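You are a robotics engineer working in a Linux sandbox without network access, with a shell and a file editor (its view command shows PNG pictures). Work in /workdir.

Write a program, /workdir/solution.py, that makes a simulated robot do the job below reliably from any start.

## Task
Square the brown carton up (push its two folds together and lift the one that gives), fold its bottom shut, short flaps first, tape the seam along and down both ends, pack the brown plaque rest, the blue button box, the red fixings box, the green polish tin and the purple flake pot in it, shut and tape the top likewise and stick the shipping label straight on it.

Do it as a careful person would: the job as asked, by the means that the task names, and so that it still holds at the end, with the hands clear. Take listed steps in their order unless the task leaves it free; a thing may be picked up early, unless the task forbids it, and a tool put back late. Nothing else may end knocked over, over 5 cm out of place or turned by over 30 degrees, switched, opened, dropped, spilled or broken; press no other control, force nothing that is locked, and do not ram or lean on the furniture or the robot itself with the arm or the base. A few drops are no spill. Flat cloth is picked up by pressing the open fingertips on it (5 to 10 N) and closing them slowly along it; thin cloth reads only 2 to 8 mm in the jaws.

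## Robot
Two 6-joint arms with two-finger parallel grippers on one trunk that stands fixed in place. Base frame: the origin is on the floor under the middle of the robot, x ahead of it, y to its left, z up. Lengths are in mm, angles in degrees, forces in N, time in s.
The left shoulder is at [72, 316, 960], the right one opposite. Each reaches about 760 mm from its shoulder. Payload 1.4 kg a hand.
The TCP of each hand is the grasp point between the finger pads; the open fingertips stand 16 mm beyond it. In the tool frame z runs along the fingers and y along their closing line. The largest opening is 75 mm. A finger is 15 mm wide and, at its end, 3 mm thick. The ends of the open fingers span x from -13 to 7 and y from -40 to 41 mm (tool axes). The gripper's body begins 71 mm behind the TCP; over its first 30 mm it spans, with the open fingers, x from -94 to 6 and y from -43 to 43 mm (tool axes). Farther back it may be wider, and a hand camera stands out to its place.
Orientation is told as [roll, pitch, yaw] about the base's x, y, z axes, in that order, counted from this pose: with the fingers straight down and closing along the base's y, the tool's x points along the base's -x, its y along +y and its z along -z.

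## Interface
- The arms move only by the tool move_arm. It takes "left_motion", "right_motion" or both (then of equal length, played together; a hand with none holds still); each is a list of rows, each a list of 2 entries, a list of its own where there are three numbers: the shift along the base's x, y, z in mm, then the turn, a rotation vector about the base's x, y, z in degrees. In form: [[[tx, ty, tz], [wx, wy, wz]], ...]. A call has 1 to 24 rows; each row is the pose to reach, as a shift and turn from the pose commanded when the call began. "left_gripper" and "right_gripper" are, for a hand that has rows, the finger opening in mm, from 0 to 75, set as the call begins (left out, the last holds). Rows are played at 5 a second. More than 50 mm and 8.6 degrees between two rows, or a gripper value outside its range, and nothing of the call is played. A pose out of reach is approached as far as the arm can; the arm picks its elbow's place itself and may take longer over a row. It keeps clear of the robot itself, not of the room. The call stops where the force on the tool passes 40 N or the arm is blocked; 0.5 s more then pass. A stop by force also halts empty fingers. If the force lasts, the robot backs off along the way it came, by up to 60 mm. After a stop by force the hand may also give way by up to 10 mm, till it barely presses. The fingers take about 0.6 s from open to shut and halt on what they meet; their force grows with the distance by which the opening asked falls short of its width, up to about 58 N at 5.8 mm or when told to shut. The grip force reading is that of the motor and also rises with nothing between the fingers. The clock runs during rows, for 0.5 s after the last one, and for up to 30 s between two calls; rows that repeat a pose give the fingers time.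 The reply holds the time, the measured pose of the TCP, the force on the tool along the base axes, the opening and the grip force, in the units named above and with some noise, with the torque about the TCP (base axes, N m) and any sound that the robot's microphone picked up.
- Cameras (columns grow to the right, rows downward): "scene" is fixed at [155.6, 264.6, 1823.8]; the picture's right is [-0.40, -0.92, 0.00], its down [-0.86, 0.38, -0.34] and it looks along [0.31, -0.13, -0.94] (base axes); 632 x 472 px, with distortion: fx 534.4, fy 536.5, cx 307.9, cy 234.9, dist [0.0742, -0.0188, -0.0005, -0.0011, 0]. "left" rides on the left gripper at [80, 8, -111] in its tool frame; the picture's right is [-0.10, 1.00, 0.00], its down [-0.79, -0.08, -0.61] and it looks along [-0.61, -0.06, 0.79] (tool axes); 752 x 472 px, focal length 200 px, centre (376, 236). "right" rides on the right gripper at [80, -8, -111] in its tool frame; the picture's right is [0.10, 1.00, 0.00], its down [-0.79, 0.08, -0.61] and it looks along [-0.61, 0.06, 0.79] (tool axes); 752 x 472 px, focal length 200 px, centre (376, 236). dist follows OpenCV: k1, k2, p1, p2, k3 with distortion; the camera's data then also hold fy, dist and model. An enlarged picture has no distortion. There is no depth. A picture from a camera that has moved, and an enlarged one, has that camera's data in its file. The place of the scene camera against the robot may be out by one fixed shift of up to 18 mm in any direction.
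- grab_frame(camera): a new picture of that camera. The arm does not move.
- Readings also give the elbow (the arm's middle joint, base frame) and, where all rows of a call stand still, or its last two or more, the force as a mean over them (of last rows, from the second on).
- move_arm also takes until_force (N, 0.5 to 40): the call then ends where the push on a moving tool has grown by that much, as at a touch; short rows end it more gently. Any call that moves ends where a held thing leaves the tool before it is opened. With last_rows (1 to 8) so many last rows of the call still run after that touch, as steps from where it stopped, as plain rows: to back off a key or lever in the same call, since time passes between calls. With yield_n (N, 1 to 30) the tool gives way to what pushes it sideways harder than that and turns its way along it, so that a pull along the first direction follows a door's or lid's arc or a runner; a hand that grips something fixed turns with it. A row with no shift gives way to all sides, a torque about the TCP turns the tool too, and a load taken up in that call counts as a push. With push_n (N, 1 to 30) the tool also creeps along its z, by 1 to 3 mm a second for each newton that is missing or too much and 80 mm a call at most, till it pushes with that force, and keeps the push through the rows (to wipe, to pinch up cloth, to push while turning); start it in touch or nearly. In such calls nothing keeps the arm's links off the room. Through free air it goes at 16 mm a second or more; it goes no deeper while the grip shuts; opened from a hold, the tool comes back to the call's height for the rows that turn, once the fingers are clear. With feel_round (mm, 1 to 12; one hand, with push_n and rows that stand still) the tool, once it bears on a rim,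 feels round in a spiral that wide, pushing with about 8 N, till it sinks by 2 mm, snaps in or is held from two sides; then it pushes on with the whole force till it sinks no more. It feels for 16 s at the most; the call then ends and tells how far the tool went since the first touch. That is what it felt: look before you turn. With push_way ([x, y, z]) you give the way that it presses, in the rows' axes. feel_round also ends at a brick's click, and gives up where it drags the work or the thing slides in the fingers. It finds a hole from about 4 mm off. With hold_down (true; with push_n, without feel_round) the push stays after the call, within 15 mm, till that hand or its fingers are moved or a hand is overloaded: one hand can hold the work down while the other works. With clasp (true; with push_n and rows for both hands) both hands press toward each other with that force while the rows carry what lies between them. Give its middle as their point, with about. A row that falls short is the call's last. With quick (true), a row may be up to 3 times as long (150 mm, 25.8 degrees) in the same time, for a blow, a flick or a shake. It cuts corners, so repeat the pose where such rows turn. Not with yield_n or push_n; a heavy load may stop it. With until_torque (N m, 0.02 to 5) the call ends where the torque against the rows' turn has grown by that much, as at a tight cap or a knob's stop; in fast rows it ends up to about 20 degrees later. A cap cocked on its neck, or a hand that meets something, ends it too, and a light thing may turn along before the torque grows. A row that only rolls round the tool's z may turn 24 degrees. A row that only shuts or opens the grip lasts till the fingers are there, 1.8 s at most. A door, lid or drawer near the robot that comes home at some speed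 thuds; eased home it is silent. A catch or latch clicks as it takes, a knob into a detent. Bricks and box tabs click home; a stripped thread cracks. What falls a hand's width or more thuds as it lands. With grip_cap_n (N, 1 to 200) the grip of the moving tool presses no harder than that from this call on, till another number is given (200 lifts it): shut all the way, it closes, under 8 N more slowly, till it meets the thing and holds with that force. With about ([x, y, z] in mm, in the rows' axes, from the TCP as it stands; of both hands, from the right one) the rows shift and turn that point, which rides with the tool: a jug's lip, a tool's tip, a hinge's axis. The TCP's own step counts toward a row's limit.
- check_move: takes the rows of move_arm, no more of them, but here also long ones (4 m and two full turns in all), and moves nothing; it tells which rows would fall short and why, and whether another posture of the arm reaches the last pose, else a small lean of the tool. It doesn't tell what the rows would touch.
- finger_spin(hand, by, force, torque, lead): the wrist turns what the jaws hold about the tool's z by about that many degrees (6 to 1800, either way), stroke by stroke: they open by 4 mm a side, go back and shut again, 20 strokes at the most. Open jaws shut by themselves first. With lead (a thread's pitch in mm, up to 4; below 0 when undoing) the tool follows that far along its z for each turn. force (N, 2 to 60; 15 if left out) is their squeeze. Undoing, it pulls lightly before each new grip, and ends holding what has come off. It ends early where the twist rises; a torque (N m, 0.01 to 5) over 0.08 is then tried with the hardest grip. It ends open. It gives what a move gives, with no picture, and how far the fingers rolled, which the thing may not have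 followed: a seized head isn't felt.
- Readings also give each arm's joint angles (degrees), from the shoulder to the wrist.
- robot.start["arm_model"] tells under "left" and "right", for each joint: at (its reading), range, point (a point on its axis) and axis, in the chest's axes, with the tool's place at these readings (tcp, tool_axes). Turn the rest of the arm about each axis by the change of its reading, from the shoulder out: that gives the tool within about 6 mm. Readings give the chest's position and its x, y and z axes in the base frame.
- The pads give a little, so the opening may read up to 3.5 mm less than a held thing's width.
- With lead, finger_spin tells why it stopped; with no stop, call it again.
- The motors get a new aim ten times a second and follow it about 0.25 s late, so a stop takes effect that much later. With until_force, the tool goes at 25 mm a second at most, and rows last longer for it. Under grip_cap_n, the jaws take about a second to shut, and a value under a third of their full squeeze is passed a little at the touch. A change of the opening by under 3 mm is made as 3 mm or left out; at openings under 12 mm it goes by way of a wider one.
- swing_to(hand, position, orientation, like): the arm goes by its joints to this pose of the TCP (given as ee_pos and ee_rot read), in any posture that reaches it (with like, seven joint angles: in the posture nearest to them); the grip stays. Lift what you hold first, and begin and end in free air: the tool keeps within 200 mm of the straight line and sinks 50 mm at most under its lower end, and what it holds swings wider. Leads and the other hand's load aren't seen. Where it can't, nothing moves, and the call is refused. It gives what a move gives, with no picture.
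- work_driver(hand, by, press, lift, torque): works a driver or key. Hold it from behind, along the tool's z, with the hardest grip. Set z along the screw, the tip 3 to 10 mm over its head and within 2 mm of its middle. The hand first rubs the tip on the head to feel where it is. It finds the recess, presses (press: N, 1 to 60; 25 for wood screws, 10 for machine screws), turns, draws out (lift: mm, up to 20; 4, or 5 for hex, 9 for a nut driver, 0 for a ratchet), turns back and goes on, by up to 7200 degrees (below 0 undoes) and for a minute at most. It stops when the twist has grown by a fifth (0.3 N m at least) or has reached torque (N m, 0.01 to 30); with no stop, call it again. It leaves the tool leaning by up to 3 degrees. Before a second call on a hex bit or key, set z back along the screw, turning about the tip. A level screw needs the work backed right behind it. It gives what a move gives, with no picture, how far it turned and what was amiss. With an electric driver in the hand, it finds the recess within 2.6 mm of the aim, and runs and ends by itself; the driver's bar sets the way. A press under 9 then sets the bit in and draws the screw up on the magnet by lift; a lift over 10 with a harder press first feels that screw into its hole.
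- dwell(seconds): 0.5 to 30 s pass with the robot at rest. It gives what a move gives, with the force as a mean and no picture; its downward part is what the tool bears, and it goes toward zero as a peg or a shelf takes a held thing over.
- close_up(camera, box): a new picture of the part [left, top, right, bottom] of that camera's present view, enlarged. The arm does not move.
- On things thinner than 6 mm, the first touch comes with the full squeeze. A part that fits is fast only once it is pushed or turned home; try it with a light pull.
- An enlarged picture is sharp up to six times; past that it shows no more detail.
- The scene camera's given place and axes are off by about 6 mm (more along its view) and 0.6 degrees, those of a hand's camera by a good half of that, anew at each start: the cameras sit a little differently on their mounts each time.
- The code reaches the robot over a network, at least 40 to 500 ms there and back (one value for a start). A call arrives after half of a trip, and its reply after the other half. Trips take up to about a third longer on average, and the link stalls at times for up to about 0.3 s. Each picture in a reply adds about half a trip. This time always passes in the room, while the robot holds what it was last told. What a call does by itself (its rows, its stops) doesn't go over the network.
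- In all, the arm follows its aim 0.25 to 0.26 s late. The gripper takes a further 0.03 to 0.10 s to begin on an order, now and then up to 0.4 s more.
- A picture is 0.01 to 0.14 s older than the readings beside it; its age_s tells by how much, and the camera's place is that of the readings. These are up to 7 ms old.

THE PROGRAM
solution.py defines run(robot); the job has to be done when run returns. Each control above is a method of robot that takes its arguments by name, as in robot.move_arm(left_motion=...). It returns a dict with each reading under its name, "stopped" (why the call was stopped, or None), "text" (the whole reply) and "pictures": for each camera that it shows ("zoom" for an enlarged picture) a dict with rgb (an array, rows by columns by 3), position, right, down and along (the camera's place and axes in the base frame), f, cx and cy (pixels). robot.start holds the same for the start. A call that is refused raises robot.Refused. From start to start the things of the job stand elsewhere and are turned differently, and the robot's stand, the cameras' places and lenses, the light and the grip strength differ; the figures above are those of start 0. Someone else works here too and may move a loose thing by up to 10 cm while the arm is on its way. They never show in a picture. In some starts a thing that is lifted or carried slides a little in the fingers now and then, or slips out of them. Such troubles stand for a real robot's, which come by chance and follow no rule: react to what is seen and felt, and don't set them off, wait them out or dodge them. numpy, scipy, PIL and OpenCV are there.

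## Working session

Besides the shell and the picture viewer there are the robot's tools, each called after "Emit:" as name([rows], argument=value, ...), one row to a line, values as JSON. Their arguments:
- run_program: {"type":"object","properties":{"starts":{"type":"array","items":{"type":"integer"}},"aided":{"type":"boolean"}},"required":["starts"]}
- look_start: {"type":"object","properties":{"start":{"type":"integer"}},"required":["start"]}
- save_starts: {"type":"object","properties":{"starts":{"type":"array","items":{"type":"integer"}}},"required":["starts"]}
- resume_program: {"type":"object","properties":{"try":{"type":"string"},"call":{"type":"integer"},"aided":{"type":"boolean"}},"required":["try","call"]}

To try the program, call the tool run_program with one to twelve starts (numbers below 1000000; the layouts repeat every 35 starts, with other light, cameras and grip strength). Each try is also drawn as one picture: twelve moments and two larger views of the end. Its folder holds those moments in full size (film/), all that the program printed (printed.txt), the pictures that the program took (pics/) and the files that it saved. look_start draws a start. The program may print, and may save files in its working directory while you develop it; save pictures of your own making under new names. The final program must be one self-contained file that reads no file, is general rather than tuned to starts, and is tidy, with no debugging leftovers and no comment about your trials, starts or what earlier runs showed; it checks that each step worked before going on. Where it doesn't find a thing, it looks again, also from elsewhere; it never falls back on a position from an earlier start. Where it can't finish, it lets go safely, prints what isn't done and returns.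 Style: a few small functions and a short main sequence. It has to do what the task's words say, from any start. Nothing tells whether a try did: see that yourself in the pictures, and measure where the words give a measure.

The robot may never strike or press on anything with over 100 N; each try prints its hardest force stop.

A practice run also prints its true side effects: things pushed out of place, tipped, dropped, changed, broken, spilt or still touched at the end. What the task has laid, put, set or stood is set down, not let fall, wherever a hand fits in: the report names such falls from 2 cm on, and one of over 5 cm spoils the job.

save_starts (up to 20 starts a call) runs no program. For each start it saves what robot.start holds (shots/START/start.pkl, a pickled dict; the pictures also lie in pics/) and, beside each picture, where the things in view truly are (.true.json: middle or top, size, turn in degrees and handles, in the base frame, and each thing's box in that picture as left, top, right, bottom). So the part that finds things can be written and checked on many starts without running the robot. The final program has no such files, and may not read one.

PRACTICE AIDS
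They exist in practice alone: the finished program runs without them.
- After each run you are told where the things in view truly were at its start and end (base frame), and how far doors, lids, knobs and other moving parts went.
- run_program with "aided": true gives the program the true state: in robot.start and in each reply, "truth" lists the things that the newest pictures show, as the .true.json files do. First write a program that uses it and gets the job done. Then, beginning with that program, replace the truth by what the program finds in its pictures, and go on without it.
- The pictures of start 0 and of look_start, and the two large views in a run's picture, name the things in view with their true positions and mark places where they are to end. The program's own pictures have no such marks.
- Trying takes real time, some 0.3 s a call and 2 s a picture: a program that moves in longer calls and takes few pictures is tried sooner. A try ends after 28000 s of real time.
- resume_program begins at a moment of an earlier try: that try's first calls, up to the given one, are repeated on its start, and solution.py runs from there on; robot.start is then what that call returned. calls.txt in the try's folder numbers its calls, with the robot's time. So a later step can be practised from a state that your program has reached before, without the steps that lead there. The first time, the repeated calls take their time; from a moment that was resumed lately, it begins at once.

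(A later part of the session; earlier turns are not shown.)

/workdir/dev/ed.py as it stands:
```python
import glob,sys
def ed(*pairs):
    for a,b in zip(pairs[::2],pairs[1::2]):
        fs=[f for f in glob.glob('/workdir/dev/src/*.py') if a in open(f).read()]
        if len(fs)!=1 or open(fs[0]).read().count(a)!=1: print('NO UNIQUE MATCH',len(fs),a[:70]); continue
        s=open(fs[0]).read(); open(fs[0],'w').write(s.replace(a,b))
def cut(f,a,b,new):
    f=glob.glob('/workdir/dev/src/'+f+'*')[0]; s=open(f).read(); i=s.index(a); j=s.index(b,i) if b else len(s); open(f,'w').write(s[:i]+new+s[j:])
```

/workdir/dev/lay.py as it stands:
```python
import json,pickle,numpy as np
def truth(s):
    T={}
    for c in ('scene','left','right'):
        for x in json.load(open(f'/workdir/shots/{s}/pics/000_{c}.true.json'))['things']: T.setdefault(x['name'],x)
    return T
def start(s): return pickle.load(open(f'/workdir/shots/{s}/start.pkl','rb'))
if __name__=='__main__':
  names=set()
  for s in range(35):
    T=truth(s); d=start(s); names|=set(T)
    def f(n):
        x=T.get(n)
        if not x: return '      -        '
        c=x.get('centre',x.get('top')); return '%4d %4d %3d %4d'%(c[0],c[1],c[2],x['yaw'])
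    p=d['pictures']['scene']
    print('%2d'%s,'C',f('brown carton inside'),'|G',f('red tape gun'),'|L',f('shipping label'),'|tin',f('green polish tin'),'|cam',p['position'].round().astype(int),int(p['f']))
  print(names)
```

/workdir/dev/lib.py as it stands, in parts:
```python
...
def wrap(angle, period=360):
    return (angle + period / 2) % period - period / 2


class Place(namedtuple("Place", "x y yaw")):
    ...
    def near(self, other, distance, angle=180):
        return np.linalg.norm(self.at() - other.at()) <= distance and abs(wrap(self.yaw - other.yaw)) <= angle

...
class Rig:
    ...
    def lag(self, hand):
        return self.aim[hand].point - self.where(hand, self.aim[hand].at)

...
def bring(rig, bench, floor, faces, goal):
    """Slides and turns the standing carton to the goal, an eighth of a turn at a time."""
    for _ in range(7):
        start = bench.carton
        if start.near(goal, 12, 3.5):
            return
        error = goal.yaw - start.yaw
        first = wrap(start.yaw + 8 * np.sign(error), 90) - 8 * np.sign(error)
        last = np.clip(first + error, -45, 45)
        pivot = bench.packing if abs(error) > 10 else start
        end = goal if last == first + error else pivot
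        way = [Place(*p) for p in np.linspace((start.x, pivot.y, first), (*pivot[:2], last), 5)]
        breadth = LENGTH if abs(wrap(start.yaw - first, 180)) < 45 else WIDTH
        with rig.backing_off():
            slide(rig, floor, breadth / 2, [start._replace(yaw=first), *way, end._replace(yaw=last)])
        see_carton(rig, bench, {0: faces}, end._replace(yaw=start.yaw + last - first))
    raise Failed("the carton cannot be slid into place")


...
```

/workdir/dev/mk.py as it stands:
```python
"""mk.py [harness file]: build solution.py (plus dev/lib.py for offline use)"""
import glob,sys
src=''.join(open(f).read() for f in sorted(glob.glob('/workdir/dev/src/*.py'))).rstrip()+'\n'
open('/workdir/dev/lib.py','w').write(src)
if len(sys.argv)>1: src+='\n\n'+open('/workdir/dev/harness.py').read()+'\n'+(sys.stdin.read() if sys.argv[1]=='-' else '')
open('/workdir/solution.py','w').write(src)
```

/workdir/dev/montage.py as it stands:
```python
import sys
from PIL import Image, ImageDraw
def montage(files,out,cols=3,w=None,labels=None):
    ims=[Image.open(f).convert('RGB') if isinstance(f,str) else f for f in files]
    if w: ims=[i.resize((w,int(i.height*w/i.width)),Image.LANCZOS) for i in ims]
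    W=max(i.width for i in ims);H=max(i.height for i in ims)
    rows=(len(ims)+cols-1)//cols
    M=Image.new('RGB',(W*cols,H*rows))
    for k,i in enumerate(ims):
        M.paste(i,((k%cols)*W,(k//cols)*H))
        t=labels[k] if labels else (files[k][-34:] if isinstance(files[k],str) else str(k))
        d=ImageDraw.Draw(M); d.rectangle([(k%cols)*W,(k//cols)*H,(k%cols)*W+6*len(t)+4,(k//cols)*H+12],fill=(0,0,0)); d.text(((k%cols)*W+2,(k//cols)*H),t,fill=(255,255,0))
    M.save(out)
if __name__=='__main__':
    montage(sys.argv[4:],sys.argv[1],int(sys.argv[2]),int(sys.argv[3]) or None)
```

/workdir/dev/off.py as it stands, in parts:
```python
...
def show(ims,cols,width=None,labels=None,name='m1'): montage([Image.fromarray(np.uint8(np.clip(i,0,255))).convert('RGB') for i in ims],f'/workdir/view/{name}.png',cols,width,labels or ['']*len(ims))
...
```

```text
truly, at the start (base frame, mm): brown carton middle [417.0, 97.0, 742.0], turned -86.0 degrees; brown plaque rest middle [417.0, 362.0, 767.0], turned 134.0 degrees; brown carton inside top [372.0, 93.0, 828.0], turned -86.0 degrees; blue button box middle [620.0, 497.0, 769.0], turned 134.0 degrees; red fixings box middle [500.0, 499.0, 770.0], turned 134.0 degrees; green polish tin middle [498.0, 385.0, 766.0], turned 134.0 degrees; purple flake pot middle [571.0, 421.0, 774.0], turned 134.0 degrees; shipping label middle [414.0, -420.0, 830.0], turned -84.0 degrees; label feeder middle [440.0, -417.0, 792.0], turned -84.0 degrees; packing board middle [451.0, -343.0, 747.0], turned -84.0 degrees; red tape gun middle [440.0, -259.0, 784.0], turned 6.0 degrees; brown carton right bottom flap middle [343.0, -114.0, 745.0], turned to -0.0 degrees (shut 90.0, open 0.0); brown carton back bottom flap middle [336.0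, -80.0, 752.0], turned to 0.0 degrees (shut 90.0, open 0.0); brown carton right wall middle [432.0, -108.0, 745.0], turned to 2.0 degrees (shut 90.0, open 0.0); brown carton back wall middle [430.0, -72.0, 752.0], turned to 178.0 degrees (shut 90.0, open 0.0); order board middle [517.0, 445.0, 747.0], turned 134.0 degrees
truly, at the end (base frame, mm): brown carton middle [459.0, -130.0, 792.0], turned -169.0 degrees; brown carton inside top [442.0, -45.0, 748.0], turned -169.0 degrees; shipping label middle [449.0, -88.0, 845.0], turned -78.0 degrees; brown carton right top flap middle [365.0, -60.0, 839.0], turned to 90.0 degrees (shut 90.0, open 0.0); brown carton front top flap middle [451.0, -88.0, 843.0], turned to 90.2 degrees (shut 90.0, open 0.0); brown carton right wall middle [322.0, -69.0, 792.0], turned to 89.7 degrees (shut 90.0, open 0.0); red tape gun middle [437.0, -260.0, 784.0], turned 5.0 degrees; brown carton back top flap middle [433.0, -2.0, 843.0], turned to 90.2 degrees (shut 90.0, open 0.0); label feeder middle [440.0, -417.0, 792.0], turned -84.0 degrees; brown carton left top flap middle [519.0, -30.0, 839.0], turned to 90.0 degrees (shut 90.0, open 0.0); packing board middle [451.0, -343.0, 747.0], turned -84.0 degrees; brown carton front bottom flap middle [451.0, -88.0, 742.0], turned to 90.0 degrees (shut 90.0, open 0.0); order board middle [517.0, 445.0, 747.0], turned 134.0 degrees; brown carton back wall middle [424.0, 40.0, 792.0], turned to 90.3 degrees (shut 90.0, open 0.0)
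truly, parts that move: brown carton right bottom flap turns from 90 (shut) to 0 (open) degrees: -0 at the start, -0 to 145.7 on the way, 89.7 at the end; brown carton back bottom flap turns from 90 (shut) to 0 (open) degrees: 0 at the start, 0 to 90.3 on the way, 90 at the end; brown carton right wall turns from 90 (shut) to 0 (open) degrees: 2 at the start, 2 to 135 on the way, 89.7 at the end; brown carton back wall turns from 90 (shut) to 0 (open) degrees: 178 at the start, 45 to 178 on the way, 90.3 at the end; brown carton left top flap turns from 90 (shut) to 0 (open) degrees: 0 at the start, -76.2 to 137.2 on the way, 90 at the end; brown carton left wall turns from 90 (shut) to 0 (open) degrees: 2 at the start, 2 to 135 on the way, 89.7 at the end; brown carton front top flap turns from 90 (shut) to 0 (open) degrees: 0 at the start, -5.6 to 90.3 on the way, 90.2 at the end; brown carton left bottom flap turns from 90 (shut) to 0 (open) degrees: 0 at the start, 0 to 144.8 on the way, 89.7 at the end
The carton is packed, taped and labelled.

start 78: the program ran to its end; ended at 1018 s after 414 calls; force stops 0; side effects: none; picture: runs/090_start78/film.png
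truly, at the start (base frame, mm): brown carton middle [483.0, 92.0, 742.0], turned -73.0 degrees; brown plaque rest middle [615.0, 543.0, 767.0], turned -4.0 degrees; brown carton inside top [440.0, 79.0, 828.0], turned -73.0 degrees; blue button box middle [551.0, 307.0, 769.0], turned -4.0 degrees; red fixings box middle [642.0, 386.0, 770.0], turned -4.0 degrees; green polish tin middle [569.0, 472.0, 766.0], turned -4.0 degrees; purple flake pot middle [538.0, 397.0, 774.0], turned -4.0 degrees; shipping label middle [518.0, -437.0, 830.0], turned -90.0 degrees; label feeder middle [544.0, -437.0, 792.0], turned -90.0 degrees; packing board middle [563.0, -365.0, 747.0], turned -90.0 degrees; red tape gun middle [562.0, -280.0, 784.0], turned 0.0 degrees; brown carton right bottom flap middle [457.0, -130.0, 745.0], turned to -0.0 degrees (shut 90.0, open 0.0); brown carton back bottom flap middle [443.0, -98.0, 752.0], turned to 0.0 degrees (shut 90.0, open 0.0); brown carton back wall middle [533.0, -71.0, 752.0], turned to 178.0 degrees (shut 90.0, open 0.0)
truly, at the end (base frame, mm): brown carton middle [476.0, -142.0, 792.0], turned -171.0 degrees; brown carton inside top [463.0, -56.0, 748.0], turned -171.0 degrees; blue button box middle [514.0, -21.0, 761.0], turned -173.0 degrees; red fixings box middle [391.0, -107.0, 762.0], turned -173.0 degrees; shipping label middle [468.0, -95.0, 845.0], turned -81.0 degrees; brown carton right top flap middle [385.0, -68.0, 839.0], turned to 90.0 degrees (shut 90.0, open 0.0); brown carton front top flap middle [469.0, -99.0, 843.0], turned to 90.3 degrees (shut 90.0, open 0.0); brown carton right wall middle [342.0, -74.0, 792.0], turned to 89.8 degrees (shut 90.0, open 0.0); brown carton back top flap middle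 [456.0, -13.0, 843.0], turned to 90.1 degrees (shut 90.0, open 0.0); brown carton left top flap middle [540.0, -44.0, 839.0], turned to 90.0 degrees (shut 90.0, open 0.0); red tape gun middle [559.0, -280.0, 784.0], turned -2.0 degrees; brown carton back wall middle [449.0, 30.0, 792.0], turned to 90.2 degrees (shut 90.0, open 0.0); label feeder middle [544.0, -437.0, 792.0], turned -90.0 degrees; brown carton front bottom flap middle [469.0, -99.0, 742.0], turned to 90.0 degrees (shut 90.0, open 0.0)
truly, parts that move: brown carton right bottom flap turns from 90 (shut) to 0 (open) degrees: -0 at the start, -0 to 145.3 on the way, 89.7 at the end; brown carton back bottom flap turns from 90 (shut) to 0 (open) degrees: 0 at the start, 0 to 90.3 on the way, 90 at the end; brown carton back wall turns from 90 (shut) to 0 (open) degrees: 178 at the start, 45 to 178 on the way, 90.2 at the end; brown carton left top flap turns from 90 (shut) to 0 (open) degrees: 0 at the start, -75.2 to 137.2 on the way, 90 at the end; brown carton left wall turns from 90 (shut) to 0 (open) degrees: 2 at the start, 2 to 117.5 on the way, 89.8 at the end; brown carton front top flap turns from 90 (shut) to 0 (open) degrees: 0 at the start, -3.4 to 90.3 on the way, 90.3 at the end; brown carton left bottom flap turns from 90 (shut) to 0 (open) degrees: 0 at the start, 0 to 146.7 on the way, 89.7 at the end; brown carton front bottom flap turns from 90 (shut) to 0 (open) degrees: 0 at the start, 0 to 90.3 on the way, 90 at the end
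The carton is packed, taped and labelled.

start 79: the program ran to its end; ended at 850 s after 409 calls; force stops 0; side effects: none; picture: runs/090_start79/film.png
truly, at the start (base frame, mm): brown plaque rest middle [536.0, 378.0, 767.0], turned 85.0 degrees; brown carton inside top [448.0, 102.0, 828.0], turned -89.0 degrees; blue button box middle [771.0, 310.0, 769.0], turned 85.0 degrees; red fixings box middle [694.0, 403.0, 770.0], turned 85.0 degrees; green polish tin middle [607.0, 331.0, 766.0], turned 85.0 degrees; purple flake pot middle [681.0, 299.0, 774.0], turned 85.0 degrees; shipping label middle [456.0, -497.0, 830.0], turned -86.0 degrees; brown carton back bottom flap middle [401.0, -68.0, 752.0], turned to 0.0 degrees (shut 90.0, open 0.0); brown carton right bottom flap middle [405.0, -103.0, 745.0], turned to -0.0 degrees (shut 90.0, open 0.0); brown carton front bottom flap middle [399.0, 102.0, 742.0], turned to 0.0 degrees (shut 90.0, open 0.0); brown carton left bottom flap middle [403.0, 137.0, 749.0], turned to 0.0 degrees (shut 90.0, open 0.0); brown carton back wall middle [495.0, -67.0, 752.0], turned to 178.0 degrees (shut 90.0, open 0.0); brown carton right wall middle [495.0, -102.0, 745.0], turned to 2.0 degrees (shut 90.0, open 0.0); brown carton left wall middle [493.0, 138.0, 749.0], turned to 2.0 degrees (shut 90.0, open 0.0); brown carton back top flap middle [589.0, -66.0, 752.0], turned to 0.0 degrees (shut 90.0, open 0.0); brown carton right top flap middle [585.0, -101.0, 745.0], turned to -0.0 degrees (shut 90.0, open 0.0)
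truly, at the end (base frame, mm): brown carton middle [458.0, -137.0, 792.0], turned -170.0 degrees; brown plaque rest middle [478.0, -84.0, 759.0], turned -170.0 degrees; brown carton inside top [443.0, -52.0, 748.0], turned -170.0 degrees; blue button box middle [497.0, -16.0, 761.0], turned 8.0 degrees; red fixings box middle [373.0, -105.0, 762.0], turned -171.0 degrees; green polish tin middle [365.0, -43.0, 758.0], turned -103.0 degrees; purple flake pot middle [426.0, -29.0, 762.0], turned -83.0 degrees; shipping label middle [445.0, -89.0, 845.0], turned -79.0 degrees; brown carton right top flap middle [365.0, -66.0, 839.0], turned to 90.0 degrees (shut 90.0, open 0.0); brown carton front top flap middle [450.0, -95.0, 843.0], turned to 90.2 degrees (shut 90.0, open 0.0); brown carton right wall middle [323.0, -73.0, 792.0], turned to 89.8 degrees (shut 90.0, open 0.0); red tape gun middle [483.0, -339.0, 784.0], turned 2.0 degrees; brown carton back top flap middle [435.0, -9.0, 843.0], turned to 90.2 degrees (shut 90.0, open 0.0); brown carton back wall middle [427.0, 33.0, 792.0], turned to 90.2 degrees (shut 90.0, open 0.0); brown carton left top flap middle [520.0, -38.0, 839.0], turned to 90.0 degrees (shut 90.0, open 0.0); label feeder middle [482.0, -495.0, 792.0], turned -86.0 degrees
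truly, parts that move: brown carton back bottom flap turns from 90 (shut) to 0 (open) degrees: 0 at the start, 0 to 90.3 on the way, 90 at the end; brown carton right bottom flap turns from 90 (shut) to 0 (open) degrees: -0 at the start, -0 to 145 on the way, 89.7 at the end; brown carton front bottom flap turns from 90 (shut) to 0 (open) degrees: 0 at the start, 0 to 90.3 on the way, 90 at the end; brown carton left bottom flap turns from 90 (shut) to 0 (open) degrees: 0 at the start, 0 to 144.2 on the way, 89.7 at the end; brown carton back wall turns from 90 (shut) to 0 (open) degrees: 178 at the start, 45 to 178 on the way, 90.2 at the end; brown carton right wall turns from 90 (shut) to 0 (open) degrees: 2 at the start, 2 to 135 on the way, 89.8 at the end; brown carton left wall turns from 90 (shut) to 0 (open) degrees: 2 at the start, 2 to 119.6 on the way, 89.8 at the end; brown carton back top flap turns from 90 (shut) to 0 (open) degrees: 0 at the start, 0 to 90.3 on the way, 90.2 at the end
The carton is packed, taped and labelled.

start 80: the program ran to its end; ended at 824 s after 374 calls; force stops 0; side effects: none; picture: runs/090_start80/film.png
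truly, at the start (base frame, mm): brown plaque rest middle [594.0, 568.0, 767.0], turned 37.0 degrees; brown carton inside top [418.0, 134.0, 828.0], turned -98.0 degrees; blue button box middle [701.0, 349.0, 769.0], turned 37.0 degrees; red fixings box middle [719.0, 468.0, 770.0], turned 37.0 degrees; green polish tin middle [607.0, 484.0, 766.0], turned 37.0 degrees; purple flake pot middle [633.0, 407.0, 774.0], turned 37.0 degrees; shipping label middle [445.0, -387.0, 830.0], turned -95.0 degrees; label feeder middle [471.0, -390.0, 792.0], turned -95.0 degrees; packing board middle [497.0, -320.0, 747.0], turned -95.0 degrees; red tape gun middle [504.0, -235.0, 784.0], turned -5.0 degrees; brown carton right bottom flap middle [344.0, -62.0, 745.0], turned to -0.0 degrees (shut 90.0, open 0.0); brown carton right wall middle [433.0, -75.0, 745.0], turned to 2.0 degrees (shut 90.0, open 0.0); brown carton back bottom flap middle [345.0, -27.0, 752.0], turned to 0.0 degrees (shut 90.0, open 0.0); brown carton back wall middle [438.0, -40.0, 752.0], turned to 178.0 degrees (shut 90.0, open 0.0); brown carton back top flap middle [531.0, -54.0, 752.0], turned to 0.0 degrees (shut 90.0, open 0.0)
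truly, at the end (base frame, mm): brown carton middle [476.0, -135.0, 792.0], turned -173.0 degrees; brown plaque rest middle [498.0, -88.0, 759.0], turned -171.0 degrees; brown carton inside top [465.0, -49.0, 748.0], turned -173.0 degrees; blue button box middle [516.0, -16.0, 761.0], turned -172.0 degrees; red fixings box middle [387.0, -97.0, 762.0], turned -172.0 degrees; purple flake pot middle [436.0, -32.0, 765.0], turned -88.0 degrees; shipping label middle [445.0, -387.0, 830.0], turned -95.0 degrees; brown carton front top flap middle [476.0, -135.0, 886.0], turned to -0.8 degrees (shut 90.0, open 0.0); brown carton back top flap middle [450.0, 36.0, 886.0], turned to 1.0 degrees (shut 90.0, open 0.0); brown carton right top flap middle [384.0, -58.0, 845.0], turned to 82.0 degrees (shut 90.0, open 0.0); label feeder middle [471.0, -390.0, 792.0], turned -95.0 degrees; red tape gun middle [502.0, -236.0, 784.0], turned -6.0 degrees; brown carton right wall middle [342.0, -64.0, 792.0], turned to 88.5 degrees (shut 90.0, open 0.0); brown carton back wall middle [450.0, 37.0, 792.0], turned to 91.5 degrees (shut 90.0, open 0.0); packing board middle [497.0, -320.0, 747.0], turned -95.0 degrees; brown carton left top flap middle [541.0, -40.0, 845.0], turned to 82.7 degrees (shut 90.0, open 0.0)
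truly, parts that move: brown carton right bottom flap turns from 90 (shut) to 0 (open) degrees: -0 at the start, -0 to 144.2 on the way, 89.7 at the end; brown carton right wall turns from 90 (shut) to 0 (open) degrees: 2 at the start, 2 to 135 on the way, 88.5 at the end; brown carton back bottom flap turns from 90 (shut) to 0 (open) degrees: 0 at the start, -1.5 to 90.3 on the way, 90 at the end; brown carton back wall turns from 90 (shut) to 0 (open) degrees: 178 at the start, 45 to 178 on the way, 91.5 at the end; brown carton back top flap turns from 90 (shut) to 0 (open) degrees: 0 at the start, 0 to 1.7 on the way, 1 at the end; brown carton left wall turns from 90 (shut) to 0 (open) degrees: 2 at the start, 2 to 119.7 on the way, 88.5 at the end; brown carton left bottom flap turns from 90 (shut) to 0 (open) degrees: 0 at the start, 0 to 144.5 on the way, 89.7 at the end; brown carton left top flap turns from 90 (shut) to 0 (open) degrees: 0 at the start, -73.1 to 137.3 on the way, 82.7 at the end
Giving up: the carton cannot be slid into place. Not done: shut and tape its top, label it.

start 81: the program ran to its end; ended at 958 s after 404 calls; force stops 0; side effects: none; picture: runs/090_start81/film.png
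truly, at the start (base frame, mm): brown carton middle [527.0, 63.0, 742.0], turned -93.0 degrees; brown plaque rest middle [567.0, 569.0, 767.0], turned 13.0 degrees; brown carton inside top [483.0, 66.0, 828.0], turned -93.0 degrees; blue button box middle [576.0, 324.0, 769.0], turned 13.0 degrees; red fixings box middle [640.0, 426.0, 770.0], turned 13.0 degrees; green polish tin middle [545.0, 487.0, 766.0], turned 13.0 degrees; purple flake pot middle [537.0, 406.0, 774.0], turned 13.0 degrees; shipping label middle [566.0, -460.0, 830.0], turned -87.0 degrees; brown carton back bottom flap middle [425.0, -101.0, 752.0], turned to 0.0 degrees (shut 90.0, open 0.0); brown carton front bottom flap middle [434.0, 68.0, 742.0], turned to 0.0 degrees (shut 90.0, open 0.0); brown carton right bottom flap middle [427.0, -137.0, 745.0], turned to -0.0 degrees (shut 90.0, open 0.0); brown carton left bottom flap middle [440.0, 103.0, 749.0], turned to 0.0 degrees (shut 90.0, open 0.0); brown carton back wall middle [518.0, -106.0, 752.0], turned to 178.0 degrees (shut 90.0, open 0.0); brown carton right wall middle [517.0, -142.0, 745.0], turned to 2.0 degrees (shut 90.0, open 0.0); brown carton left wall middle [529.0, 98.0, 749.0], turned to 2.0 degrees (shut 90.0, open 0.0); brown carton back top flap middle [612.0, -111.0, 752.0], turned to 0.0 degrees (shut 90.0, open 0.0)
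truly, at the end (base frame, mm): brown carton middle [487.0, -135.0, 792.0], turned -172.0 degrees; brown carton inside top [474.0, -49.0, 748.0], turned -172.0 degrees; blue button box middle [533.0, -14.0, 761.0], turned -173.0 degrees; red fixings box middle [402.0, -97.0, 762.0], turned -173.0 degrees; shipping label middle [482.0, -88.0, 845.0], turned -82.0 degrees; brown carton right top flap middle [396.0, -61.0, 839.0], turned to 90.0 degrees (shut 90.0, open 0.0); brown carton front top flap middle [480.0, -92.0, 843.0], turned to 90.2 degrees (shut 90.0, open 0.0); brown carton right wall middle [353.0, -67.0, 792.0], turned to 89.8 degrees (shut 90.0, open 0.0); brown carton back top flap middle [467.0, -6.0, 843.0], turned to 90.1 degrees (shut 90.0, open 0.0); brown carton back wall middle [461.0, 37.0, 792.0], turned to 90.2 degrees (shut 90.0, open 0.0); brown carton left top flap middle [552.0, -38.0, 839.0], turned to 90.0 degrees (shut 90.0, open 0.0)
truly, parts that move: brown carton back bottom flap turns from 90 (shut) to 0 (open) degrees: 0 at the start, 0 to 90.3 on the way, 90 at the end; brown carton front bottom flap turns from 90 (shut) to 0 (open) degrees: 0 at the start, 0 to 90.3 on the way, 90 at the end; brown carton right bottom flap turns from 90 (shut) to 0 (open) degrees: -0 at the start, -0 to 143.7 on the way, 89.7 at the end; brown carton left bottom flap turns from 90 (shut) to 0 (open) degrees: 0 at the start, 0 to 145.9 on the way, 89.7 at the end; brown carton back wall turns from 90 (shut) to 0 (open) degrees: 178 at the start, 45 to 178 on the way, 90.2 at the end; brown carton right wall turns from 90 (shut) to 0 (open) degrees: 2 at the start, 2 to 135 on the way, 89.8 at the end; brown carton left wall turns from 90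 (shut) to 0 (open) degrees: 2 at the start, 2 to 118.2 on the way, 89.8 at the end; brown carton back top flap turns from 90 (shut) to 0 (open) degrees: 0 at the start, -0.4 to 90.3 on the way, 90.1 at the end
The carton is packed, taped and labelled.

start 82: the program ran to its end; ended at 991 s after 391 calls; force stops 0; side effects: none; picture: runs/090_start82/film.png
truly, at the start (base frame, mm): brown carton middle [427.0, 25.0, 742.0], turned -90.0 degrees; brown plaque rest middle [504.0, 271.0, 767.0], turned 131.0 degrees; brown carton inside top [382.0, 25.0, 828.0], turned -90.0 degrees; blue button box middle [715.0, 393.0, 769.0], turned 131.0 degrees; red fixings box middle [595.0, 402.0, 770.0], turned 131.0 degrees; green polish tin middle [587.0, 290.0, 766.0], turned 131.0 degrees; purple flake pot middle [661.0, 321.0, 774.0], turned 131.0 degrees; shipping label middle [407.0, -517.0, 830.0], turned -90.0 degrees; label feeder middle [433.0, -517.0, 792.0], turned -90.0 degrees; red tape gun middle [451.0, -359.0, 784.0], turned 0.0 degrees; packing board middle [452.0, -445.0, 747.0], turned -90.0 degrees; brown carton right bottom flap middle [337.0, -180.0, 745.0], turned to -0.0 degrees (shut 90.0, open 0.0); brown carton back bottom flap middle [333.0, -145.0, 752.0], turned to 0.0 degrees (shut 90.0, open 0.0); brown carton back wall middle [427.0, -145.0, 752.0], turned to 178.0 degrees (shut 90.0, open 0.0); brown carton back top flap middle [521.0, -145.0, 752.0], turned to 0.0 degrees (shut 90.0, open 0.0)
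truly, at the end (base frame, mm): brown carton middle [467.0, -138.0, 792.0], turned -172.0 degrees; brown plaque rest middle [489.0, -84.0, 759.0], turned 8.0 degrees; brown carton inside top [454.0, -52.0, 748.0], turned -172.0 degrees; blue button box middle [514.0, -16.0, 761.0], turned 8.0 degrees; green polish tin middle [373.0, -42.0, 758.0], turned -40.0 degrees; purple flake pot middle [437.0, -31.0, 762.0], turned -16.0 degrees; shipping label middle [458.0, -88.0, 845.0], turned -81.0 degrees; red tape gun middle [449.0, -362.0, 784.0], turned -2.0 degrees; brown carton right top flap middle [376.0, -63.0, 839.0], turned to 90.0 degrees (shut 90.0, open 0.0); brown carton front top flap middle [460.0, -95.0, 843.0], turned to 90.2 degrees (shut 90.0, open 0.0); brown carton back top flap middle [447.0, -9.0, 843.0], turned to 90.1 degrees (shut 90.0, open 0.0); brown carton right wall middle [333.0, -69.0, 792.0], turned to 89.8 degrees (shut 90.0, open 0.0); label feeder middle [433.0, -517.0, 792.0], turned -90.0 degrees; brown carton back wall middle [441.0, 34.0, 792.0], turned to 90.2 degrees (shut 90.0, open 0.0); packing board middle [452.0, -445.0, 747.0], turned -90.0 degrees; brown carton left top flap middle [532.0, -40.0, 839.0], turned to 90.0 degrees (shut 90.0, open 0.0)
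truly, parts that move: brown carton right bottom flap turns from 90 (shut) to 0 (open) degrees: -0 at the start, -0 to 144.5 on the way, 89.7 at the end; brown carton back bottom flap turns from 90 (shut) to 0 (open) degrees: 0 at the start, 0 to 90.3 on the way, 90 at the end; brown carton back wall turns from 90 (shut) to 0 (open) degrees: 178 at the start, 45 to 178 on the way, 90.2 at the end; brown carton back top flap turns from 90 (shut) to 0 (open) degrees: 0 at the start, 0 to 90.3 on the way, 90.1 at the end; brown carton right top flap turns from 90 (shut) to 0 (open) degrees: -0 at the start, -76.1 to 135.2 on the way, 90 at the end; brown carton right wall turns from 90 (shut) to 0 (open) degrees: 2 at the start, 2 to 135 on the way, 89.8 at the end; brown carton left wall turns from 90 (shut) to 0 (open) degrees: 2 at the start, 2 to 120 on the way, 89.8 at the end; brown carton left bottom flap turns from 90 (shut) to 0 (open) degrees: 0 at the start, 0 to 144.2 on the way, 89.7 at the end
The carton is packed, taped and labelled.
```

```bash
cd /workdir; ls runs/090_start73 runs/090_start73/pics | tail -22 | tr '\n' ' '; sed -n '248,279p' runs/090_start73/calls.txt | cut -c1-150; echo; sed -n '300,374p' runs/090_start80/calls.txt | cut -c1-60 | tr '\n' ';'
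```

```text
291_zoom.json 291_zoom.png 293_zoom.json 293_zoom.png 301_zoom.json 301_zoom.png 303_zoom.json 303_zoom.png 305_zoom.json 305_zoom.png 309_zoom.json 309_zoom.png 310_zoom.json 310_zoom.png 311_zoom.json 311_zoom.png 314_zoom.json 314_zoom.png 316_zoom.json 316_zoom.png 318_zoom.json 318_zoom.png 248 602.7 s close_up
249 607.7 s move_arm
250 608.2 s close_up
251 610.9 s move_arm
252 611.3 s close_up
253 614.8 s move_arm
254 618.2 s move_arm
255 620.6 s move_arm
256 623.5 s move_arm
257 625.2 s move_arm
258 626.9 s move_arm
259 628.2 s move_arm
260 628.6 s close_up
261 630.5 s move_arm
262 630.9 s close_up
263 633.0 s move_arm
264 633.4 s close_up
265 636.2 s move_arm
266 637.3 s swing_to
267 638.5 s swing_to
268 638.9 s close_up
269 639.4 s close_up
270 640.0 s close_up
271 644.7 s move_arm
272 645.1 s close_up
273 647.0 s move_arm
274 647.5 s close_up
275 649.5 s move_arm
276 649.9 s close_up
277 652.2 s move_arm
278 653.9 s move_arm
279 656.7 s move_arm

300 651.7 s close_up;301 654.8 s move_arm;302 658.1 s move_arm;303 660.3 s move_arm;304 664.4 s move_arm;305 666.5 s move_arm;306 668.6 s move_arm;307 670.5 s move_arm;308 673.0 s move_arm;309 674.4 s move_arm;310 674.6 s close_up;311 678.4 s move_arm;312 678.6 s close_up;313 678.9 s close_up;314 679.2 s close_up;315 683.6 s move_arm;316 687.1 s move_arm;317 709.8 s dwell;318 712.5 s move_arm;319 714.7 s move_arm;320 714.8 s close_up;321 715.2 s close_up;322 715.4 s close_up;323 724.7 s move_arm;324 728.3 s move_arm;325 730.1 s move_arm;326 733.6 s move_arm;327 733.8 s close_up;328 734.0 s close_up;329 734.3 s close_up;330 739.3 s move_arm;331 742.3 s move_arm;332 744.1 s move_arm;333 747.6 s move_arm;334 747.8 s close_up;335 748.1 s close_up;336 748.3 s close_up;337 753.4 s move_arm;338 756.3 s move_arm;339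 757.8 s move_arm;340 761.3 s move_arm;341 761.5 s close_up;342 761.8 s close_up;343 762.0 s close_up;344 767.1 s move_arm;345 770.0 s move_arm;346 771.5 s move_arm;347 775.0 s move_arm;348 775.2 s close_up;349 775.5 s close_up;350 775.7 s close_up;351 780.7 s move_arm;352 783.6 s move_arm;353 785.3 s move_arm;354 788.8 s move_arm;355 789.0 s close_up;356 789.3 s close_up;357 789.5 s close_up;358 795.0 s move_arm;359 799.6 s move_arm;360 801.1 s move_arm;361 804.0 s move_arm;362 804.2 s close_up;363 804.5 s close_up;364 804.8 s close_up;365 809.6 s move_arm;366 812.3 s move_arm;367 813.9 s move_arm;368 816.9 s move_arm;369 817.1 s close_up;370 817.4 s close_up;371 817.7 s close_up;372 820.2 s move_arm;373 821.7 s move_arm;374 823.5 s move_arm;
```

View /workdir/runs/090_start73/film.png

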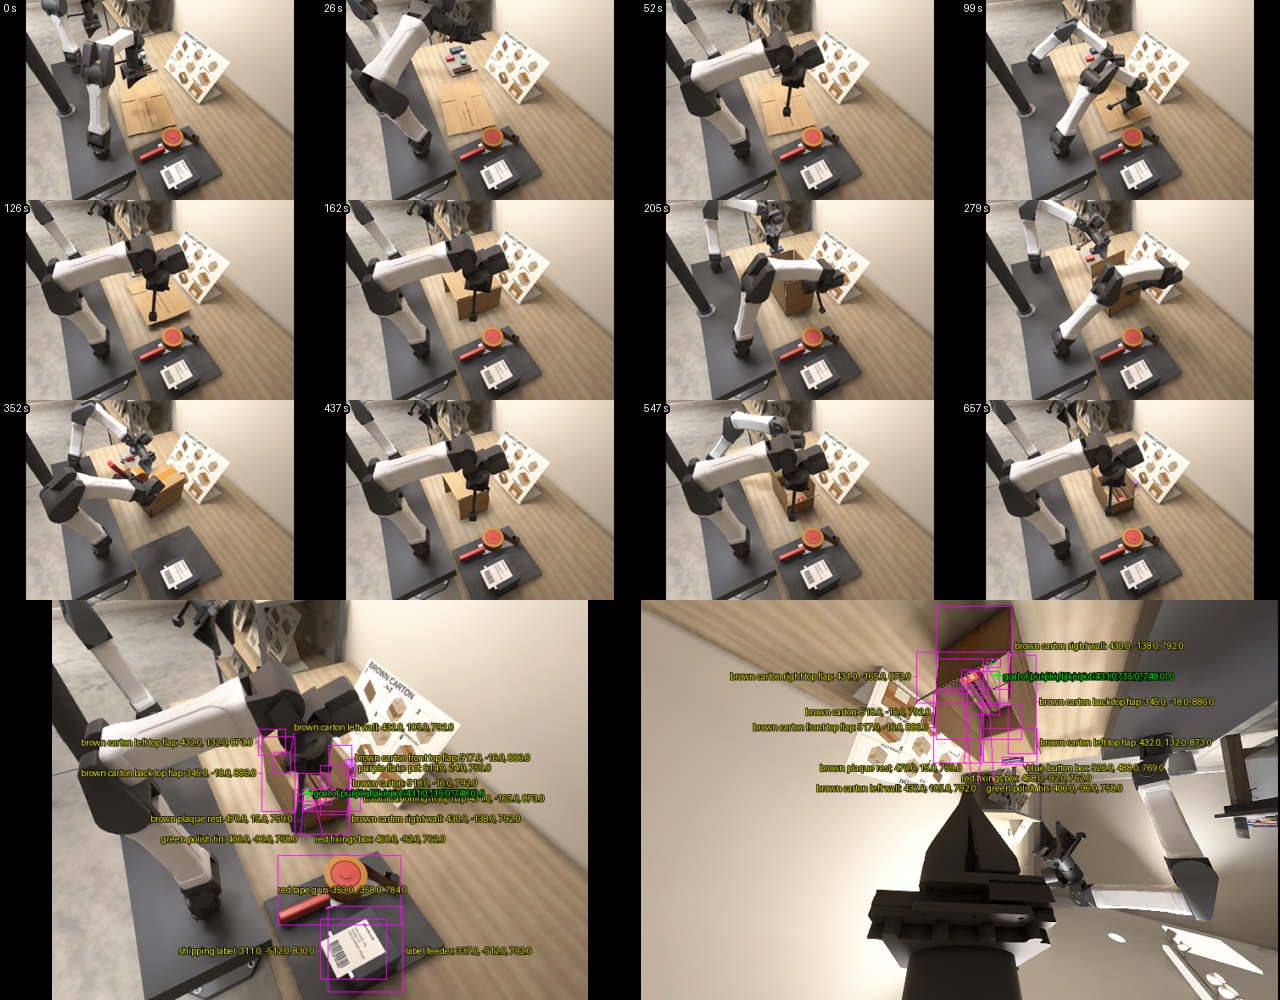

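```bash
cd /workdir; ls runs/090_start80/pics | grep png | tail -27 | tr '\n' ' '; cat runs/090_start80/pics/$(ls runs/090_start80/pics | grep json | tail -1) | tr -d '\n ' | cut -c1-600; cat dev/off.py; cat > /tmp/v.py <<'E'
import sys; sys.path.insert(0,'/workdir/dev')
from off import *
fs=sorted(glob.glob('/workdir/runs/090_start80/pics/*.png'))[-24:]
show([cv2.imread(f)[...,::-1] for f in fs[1::3]],4,380)
E
python /tmp/v.py
```

```text
352_zoom.png 353_zoom.png 354_zoom.png 361_zoom.png 362_zoom.png 363_zoom.png 369_zoom.png 370_zoom.png 371_zoom.png 376_zoom.png 377_zoom.png 378_zoom.png 383_zoom.png 384_zoom.png 385_zoom.png 391_zoom.png 392_zoom.png 393_zoom.png 398_zoom.png 399_zoom.png 400_zoom.png 405_zoom.png 406_zoom.png 407_zoom.png 413_zoom.png 414_zoom.png 415_zoom.png {"position":[252.4,-327.2,1149.9],"right":[-0.8125,0.5741,-0.1017],"down":[0.0086,0.1861,0.9825],"along":[0.583,0.7973,-0.1561],"f":500.5,"cx":335.9,"cy":591.6,"age_s":0.024}
import sys,os,glob,pickle,time,types; sys.path.insert(0,'/workdir/dev')
import lib
from lib import *
from PIL import Image
from montage import montage
np.set_printoptions(precision=1,suppress=True,linewidth=170)
def loadv(f):
    v=View.__new__(View); v.__dict__=pickle.load(open(f,'rb')); v.rgb=cv2.imdecode(v.rgb,1); return v
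def load(run,pat='*'): return [loadv(f) for f in sorted(glob.glob(f'/workdir/runs/{run}/pk/{pat}.pkl'))]
def surveyed(run,fresh=False):
    d=f'/workdir/runs/{run}/'; rig=Rig(types.SimpleNamespace(start=pickle.load(open(d+'start.pkl','rb')))); V=load(run)[:26]
    if fresh or not os.path.exists(d+'ba.pkl'): P=adjust(rig,V); pickle.dump((rig.errors,P),open(d+'ba.pkl','wb'))
    rig.errors,P=pickle.load(open(d+'ba.pkl','rb'))
    for v in V: v.eye,v.axes=rig.camera_pose(v.camera,v.joints,rig.errors[v.camera])
    T={}
    for v in V: T.update(v.truth)
    return rig,V,P,T
def show(ims,cols,width=None,labels=None,name='m1'): montage([Image.fromarray(np.uint8(np.clip(i,0,255))).convert('RGB') for i in ims],f'/workdir/view/{name}.png',cols,width,labels or ['']*len(ims))
RUNS=['043_start%d'%s for s in (0,2,3,4,6,11,15,22,29,33)]
```

View /workdir/view/m1.png

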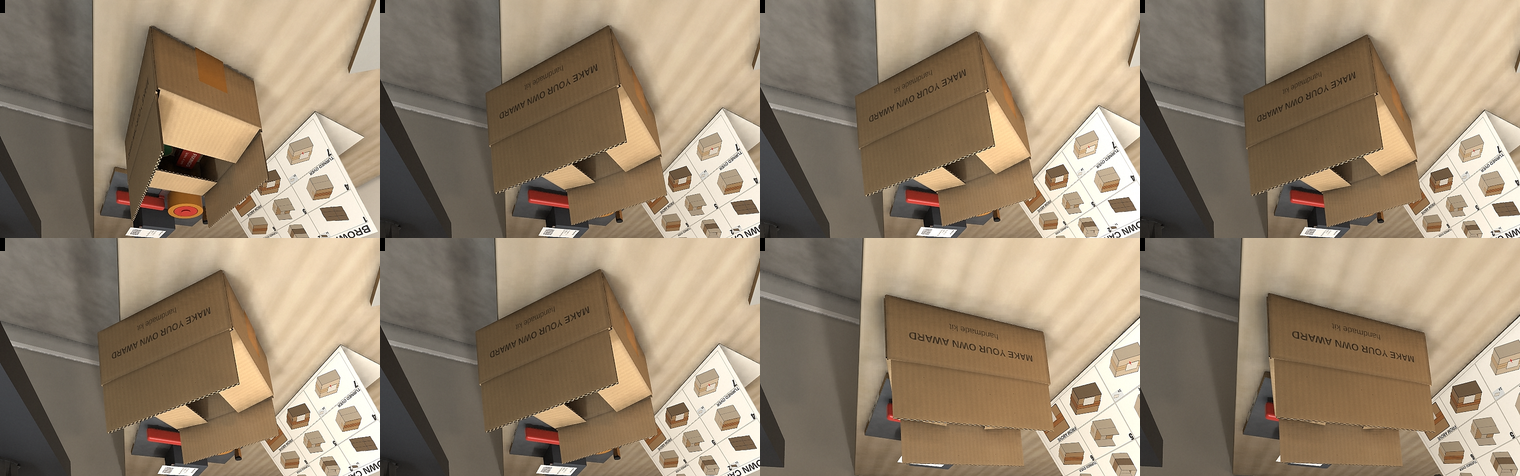

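```bash
cd /workdir; cat > dev/br.py <<'E'
import re,glob,sys
for d in sorted(sum((glob.glob(f'/workdir/runs/{p}_*') for p in sys.argv[1:]),[])):
    t=open(d+'/log.txt').read(); out=[]
    for part in re.split(r'\n== ',t):
        if part.split('\n')[0].endswith('bring'):
            S=re.findall(r'SEE \d+ t\d+ carton 0 \[(.*?)\] off \[(.*?)\]',part)
            out.append(' '.join('%d,%d,%d'%tuple(round(float(x)) for x in o.split()) for p,o in S) or '-')
    print(d[-2:],' | '.join(out))
E
python dev/br.py 079 086 087; ./G 087_start56 325 350 200 | grep -v stand_back
```

```text
35 2,1,1 | 3,-3,0 0,0,5 2,-1,3 | 2,1,-2 -3,1,-1 | 9,3,2 | - | -1,-1,2 0,-2,5 3,-2,4 2,-3,4 3,-5,2
36 - | -3,1,1 5,2,6 7,2,0 | 2,4,-2 3,1,2 | - | - | 0,3,2 6,3,4 5,1,2
38 - | 0,-4,0 5,2,4 5,3,1 | 1,5,-1 2,1,3 | - | - | -4,3,2 4,-3,2
40 - | -1,2,1 1,3,3 | 1,0,-1 -2,-1,2 | - | - | -4,1,1 -1,1,4 2,1,4 -1,2,3
42 5,5,2 | -2,0,0 -1,1,5 5,3,3 | 3,-2,-2 -5,2,-2 | 6,1,2 | - | -3,2,2 3,1,5 4,-2,4 4,-1,3
46 3,4,2 | 0,-3,-1 0,1,5 2,1,3 | 2,2,-3 0,2,-1 | 5,3,1 | - | 0,-5,1 3,1,7 7,-1,1
47 - | 2,-4,0 1,0,2 | 0,-1,-2 2,-1,2 | - | - | -3,0,1 7,0,0
49 7,4,1 | -1,-3,1 7,0,0 | -1,-3,-2 4,-2,0 | 5,2,1 | - | -2,0,2 -1,-1,-1
51 6,0,1 | 0,-2,1 2,-2,3 | -2,-4,-1 -1,-1,0 | 7,2,1 | - | -1,0,0 -3,1,4 0,-1,2
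52 - | 2,0,0 4,2,5 5,2,3 | 1,1,-1 2,-1,2 | - | - | 0,1,1 2,0,3
53 -4,1,5 14,0,-5 7,2,1 | -1,-2,1 2,1,4 7,2,3 | -1,-2,-2 1,1,-1 | 6,3,0 | - | 4,-2,0 1,-3,3
54 4,0,2 | 3,-6,1 3,-3,0 | 1,3,-2 -3,0,1 | 4,2,1 | - | 0,4,7 7,-4,3
37 - | -1,-1,2 2,2,4 5,3,2 | 2,0,-2 -1,-3,4 3,-2,-1 | - | - | 1,1,2 -1,1,4 2,0,2
39 -4,1,5 -7,3,6 6,6,1 | 6,-3,-2 0,2,4 3,1,2 | -1,-1,-1 3,1,0 | 7,-1,1 | - | 1,-2,0 1,0,3
41 - | -4,-2,4 5,2,1 | -1,1,-2 -3,1,2 | 3,3,1 | - | 3,9,7 8,-1,4 5,-1,1
43 5,0,1 | -1,-2,1 0,1,5 3,0,2 | 4,2,0 | 3,2,-2 -3,4,0 | 7,6,1 | - | -3,2,1 1,-1,6 4,-3,3 | 3,2,2
44 - | -2,-1,0 3,2,4 5,2,3 | -1,-2,-1 2,2,3 | - | - | 2,1,1 5,-2,3
45 6,-9,4 5,-4,-3 | -11,5,4 -1,1,3 | 3,0,-2 16,0,-12 3,0,-2 | 5,4,2 | - | -10,3,7 2,1,6 7,2,1
48 4,-1,1 | 3,-8,0 2,-1,1 | 2,-1,-2 2,-1,1 | 5,1,1 | - | -4,0,2 4,-3,1
50 - | 1,-3,0 2,3,3 | 1,1,-1 -1,-1,2 | - | - | 1,3,0 -1,1,4 0,1,3
55 - | 0,-1,2 1,0,3 | 2,0,-1 2,1,3 | - | - | 1,1,1 1,1,3
59 8,0,2 | 3,-3,0 0,-1,1 | 1,-1,-2 5,3,-1 | 4,-1,2 | - | -4,2,2 4,0,2
62 6,1,1 | 1,-4,0 2,1,4 4,-1,1 | -1,0,-3 0,-1,-1 | 6,3,1 | - | -4,-3,2 6,-1,5 7,-1,3
68 7,6,2 | 1,-1,1 1,3,4 3,2,2 | -1,-1,-1 1,1,1 | 7,4,1 | - | 0,2,0 2,1,3 | 3,2,3
56 3,1,2 | 1,-2,1 -1,2,5 7,3,3 | 4,6,-2 -1,-1,-3 | 5,4,2 | - | -3,2,2 -1,1,4 4,1,2
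57 5,0,1 | -2,-2,1 3,-1,5 7,0,2 | 3,3,1 | 3,2,-2 -1,1,-1 | 6,2,3 | - | -5,3,1 2,-1,3
58 7,1,1 | 2,-2,0 -1,1,6 3,-1,1 | 5,4,-2 -1,-1,-1 | 3,4,2 | - | 1,3,0 1,1,3
60 7,2,1 | -1,-2,1 -1,0,3 | -3,-2,-1 -1,-1,-2 | 6,4,1 | - | -2,2,1 -2,-1,4 0,-1,3
61 5,1,1 | 2,-3,0 0,1,3 | 0,1,-1 1,-1,-2 | 8,-2,1 | - | 1,2,2 2,-1,3
63 5,2,0 | 1,-2,0 1,-2,4 3,-1,2 | 1,-1,-2 1,-1,3 | 3,1,1 | - | -2,1,1 -2,-2,4 3,-1,2
64 0,0,1 | 1,-2,1 -1,0,3 | 1,1,-1 3,2,2 | 5,4,0 | - | -3,2,2 0,-2,2
65 4,-1,1 | -3,-1,1 2,-1,4 4,2,3 | 1,1,-2 -1,0,0 | 4,4,2 | - | 0,2,1 -1,0,6 4,0,3
66 5,2,1 | -2,0,1 1,0,3 | -1,-2,-3 1,1,1 | 7,2,0 | - | -3,2,3 0,2,5 1,4,3
67 -3,1,6 -8,3,6 25,0,-9 11,2,1 | 2,1,0 3,1,6 4,2,2 | 0,-1,-1 5,-2,-1 | 6,0,1 | - | 4,-2,-1 4,1,4 5,0,4 2,1,4 2,1,3
69 10,7,0 8,2,1 | 6,-1,-2 2,-1,5 3,1,4 3,0,3 | 1,-3,0 1,-2,1 | 6,-1,1 | - | 7,-1,-1 2,-2,4 4,-4,4 4,-3,3
70 6,-3,2 | 2,-2,1 -2,-1,5 4,2,3 | 1,1,-2 -3,-2,0 | 9,2,2 | - | 0,0,1 1,-2,4 2,-2,1
 . 325 t661 shows_inside:1391 l [408 50 247] e[-1 -1 0] F[-2 4 -1] w65
SEE 326 t661 blue button box packed [393.6 71.3 -87. ] off [-15.5 3.5 -46.6] s0.80 cpu1
 INSIDE 326 True
SEE 330 t664 carton -40 [418.9 18. 2.1] off [-2.6 2.6 1.1] s0.67 cpu2
== 330 t664 real 995 shut_top
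== 330 t664 real 995 bring
== 330 t664 real 995 fold_short_flaps
 . 331 t669 fold_short_flaps:1085 l [409 172 150] e[-4 2 -2] F[3 2 -1] w0 r [420 -137 148] e[-5 -3 -4] F[3 -2 0] w0
 . 332 t673 fold_short_flaps:1086 l [417 98 56] e[1 -8 0] F[-1 -3 4] w0 r [423 -65 54] e[0 6 -1] F[-4 2 4] w0
 . 333 t695 fold_short_flaps:1087
 . 334 t698 fold_short_flaps:1088 l [418 175 187] e[5 2 -2] F[-1 -1 -1] w0 r [429 -138 185] e[5 -1 -4] F[-1 0 -3] w0
SEE 338 t700 carton 82 [421.1 14. 1.5] off [2.2 -4. -0.6] s0.68 cpu6
== 338 t700 real 1070 bring
 . 339 t710 slide:1023 l [412 161 90] e[-5 3 -2] F[0 0 1] w0 r [420 -132 90] e[-5 -3 -2] F[0 0 2] w0
 . 340 t714 slide:1024 l [504 101 92] e[1 2 0] F[-1 0 0] w0 r [324 -75 90] e[-3 1 -2] F[0 0 2] w0
 . 341 t715 slide:1025 l [534 132 151] e[-4 -3 -1] F[1 0 -2] w0 r [302 -104 160] e[10 7 8] F[0 1 -1] w0
SEE 345 t718 carton 0 [411.6 13.6 -42.5] off [-3.4 1.8 2.5] s0.63 cpu1
 . 346 t724 slide:1023 l [329 89 88] e[-2 2 -4] F[0 0 3] w0 r [490 -61 92] e[-1 -1 0] F[-6 -1 0] w0
 . 347 t728 slide:1024 l [427 42 94] e[-4 -1 2] F[1 0 1] w0 r [460 -133 91] e[1 -1 -1] F[-4 1 0] w0
 . 348 t730 slide:1025 l [424 89 152] e[1 -3 0] F[-1 1 -1] w0 r [466 -180 150] e[0 2 -2] F[3 0 -1] w0
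```

```bash
cd /workdir/dev; python - <<'E'
from ed import *
ed('''    """Slides and turns the standing carton to the goal, an eighth of a turn at a time."""
    for _ in range(7):
        start = bench.carton
        if start.near(goal, 12, 3.5):
            return
        error = goal.yaw - start.yaw
        first = wrap(start.yaw + 8 * np.sign(error), 90) - 8 * np.sign(error)
        last = np.clip(first + error, -45, 45)
        pivot = bench.packing if abs(error) > 10 else start
''','''    """Slides and turns the standing carton to the goal, an eighth of a turn at a time, allowing for its lag."""
    for attempt in range(9):
        start = bench.carton
        if start.near(goal, 12 + attempt, 3.5 + attempt / 2):
            return
        sense = np.sign(goal.yaw - start.yaw)
        error, leeway = goal.yaw - start.yaw + 1.5 * sense, (8 + 3 * attempt) * sense
        first = wrap(start.yaw + leeway, 90) - leeway
        last = np.clip(first + error, -45, 45)
        pivot = bench.packing if abs(error) > 12 else start
''')
E
grep -n "bring" dry.py | head; python dry.py | grep -i "bring"; python mk.py - </dev/null
```

```text
61:        st('short'+k,fold_short_flaps,b,fl); st('bring'+k,bring,b,fl,OPEN,b.taping); b.carton=b.taping; st('long'+k,fold_long_flaps,b,fl,back=False); rig.fake=21
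bringB     | lean(35): -26#11l -23#27l -22#8l -22#6l
bringU     | gap(31): 5#14r:plate 5#24r:plate 5#19r:plate 5#13r:plate | lean(35): -27#11l -23#27l -23#8l -23#6l
```

```bash
cd /workdir/dev; python - <<'E'
from ed import *
ed('''        error, leeway = goal.yaw - start.yaw + 1.5 * sense, (8 + 3 * attempt) * sense
        first = wrap(start.yaw + leeway, 90) - leeway
''','''        error = goal.yaw - start.yaw + 1.5 * sense
        first = wrap(start.yaw + 14 * sense, 90) - 14 * sense
''')
E
python mk.py - </dev/null
```

```text
(no output)
```

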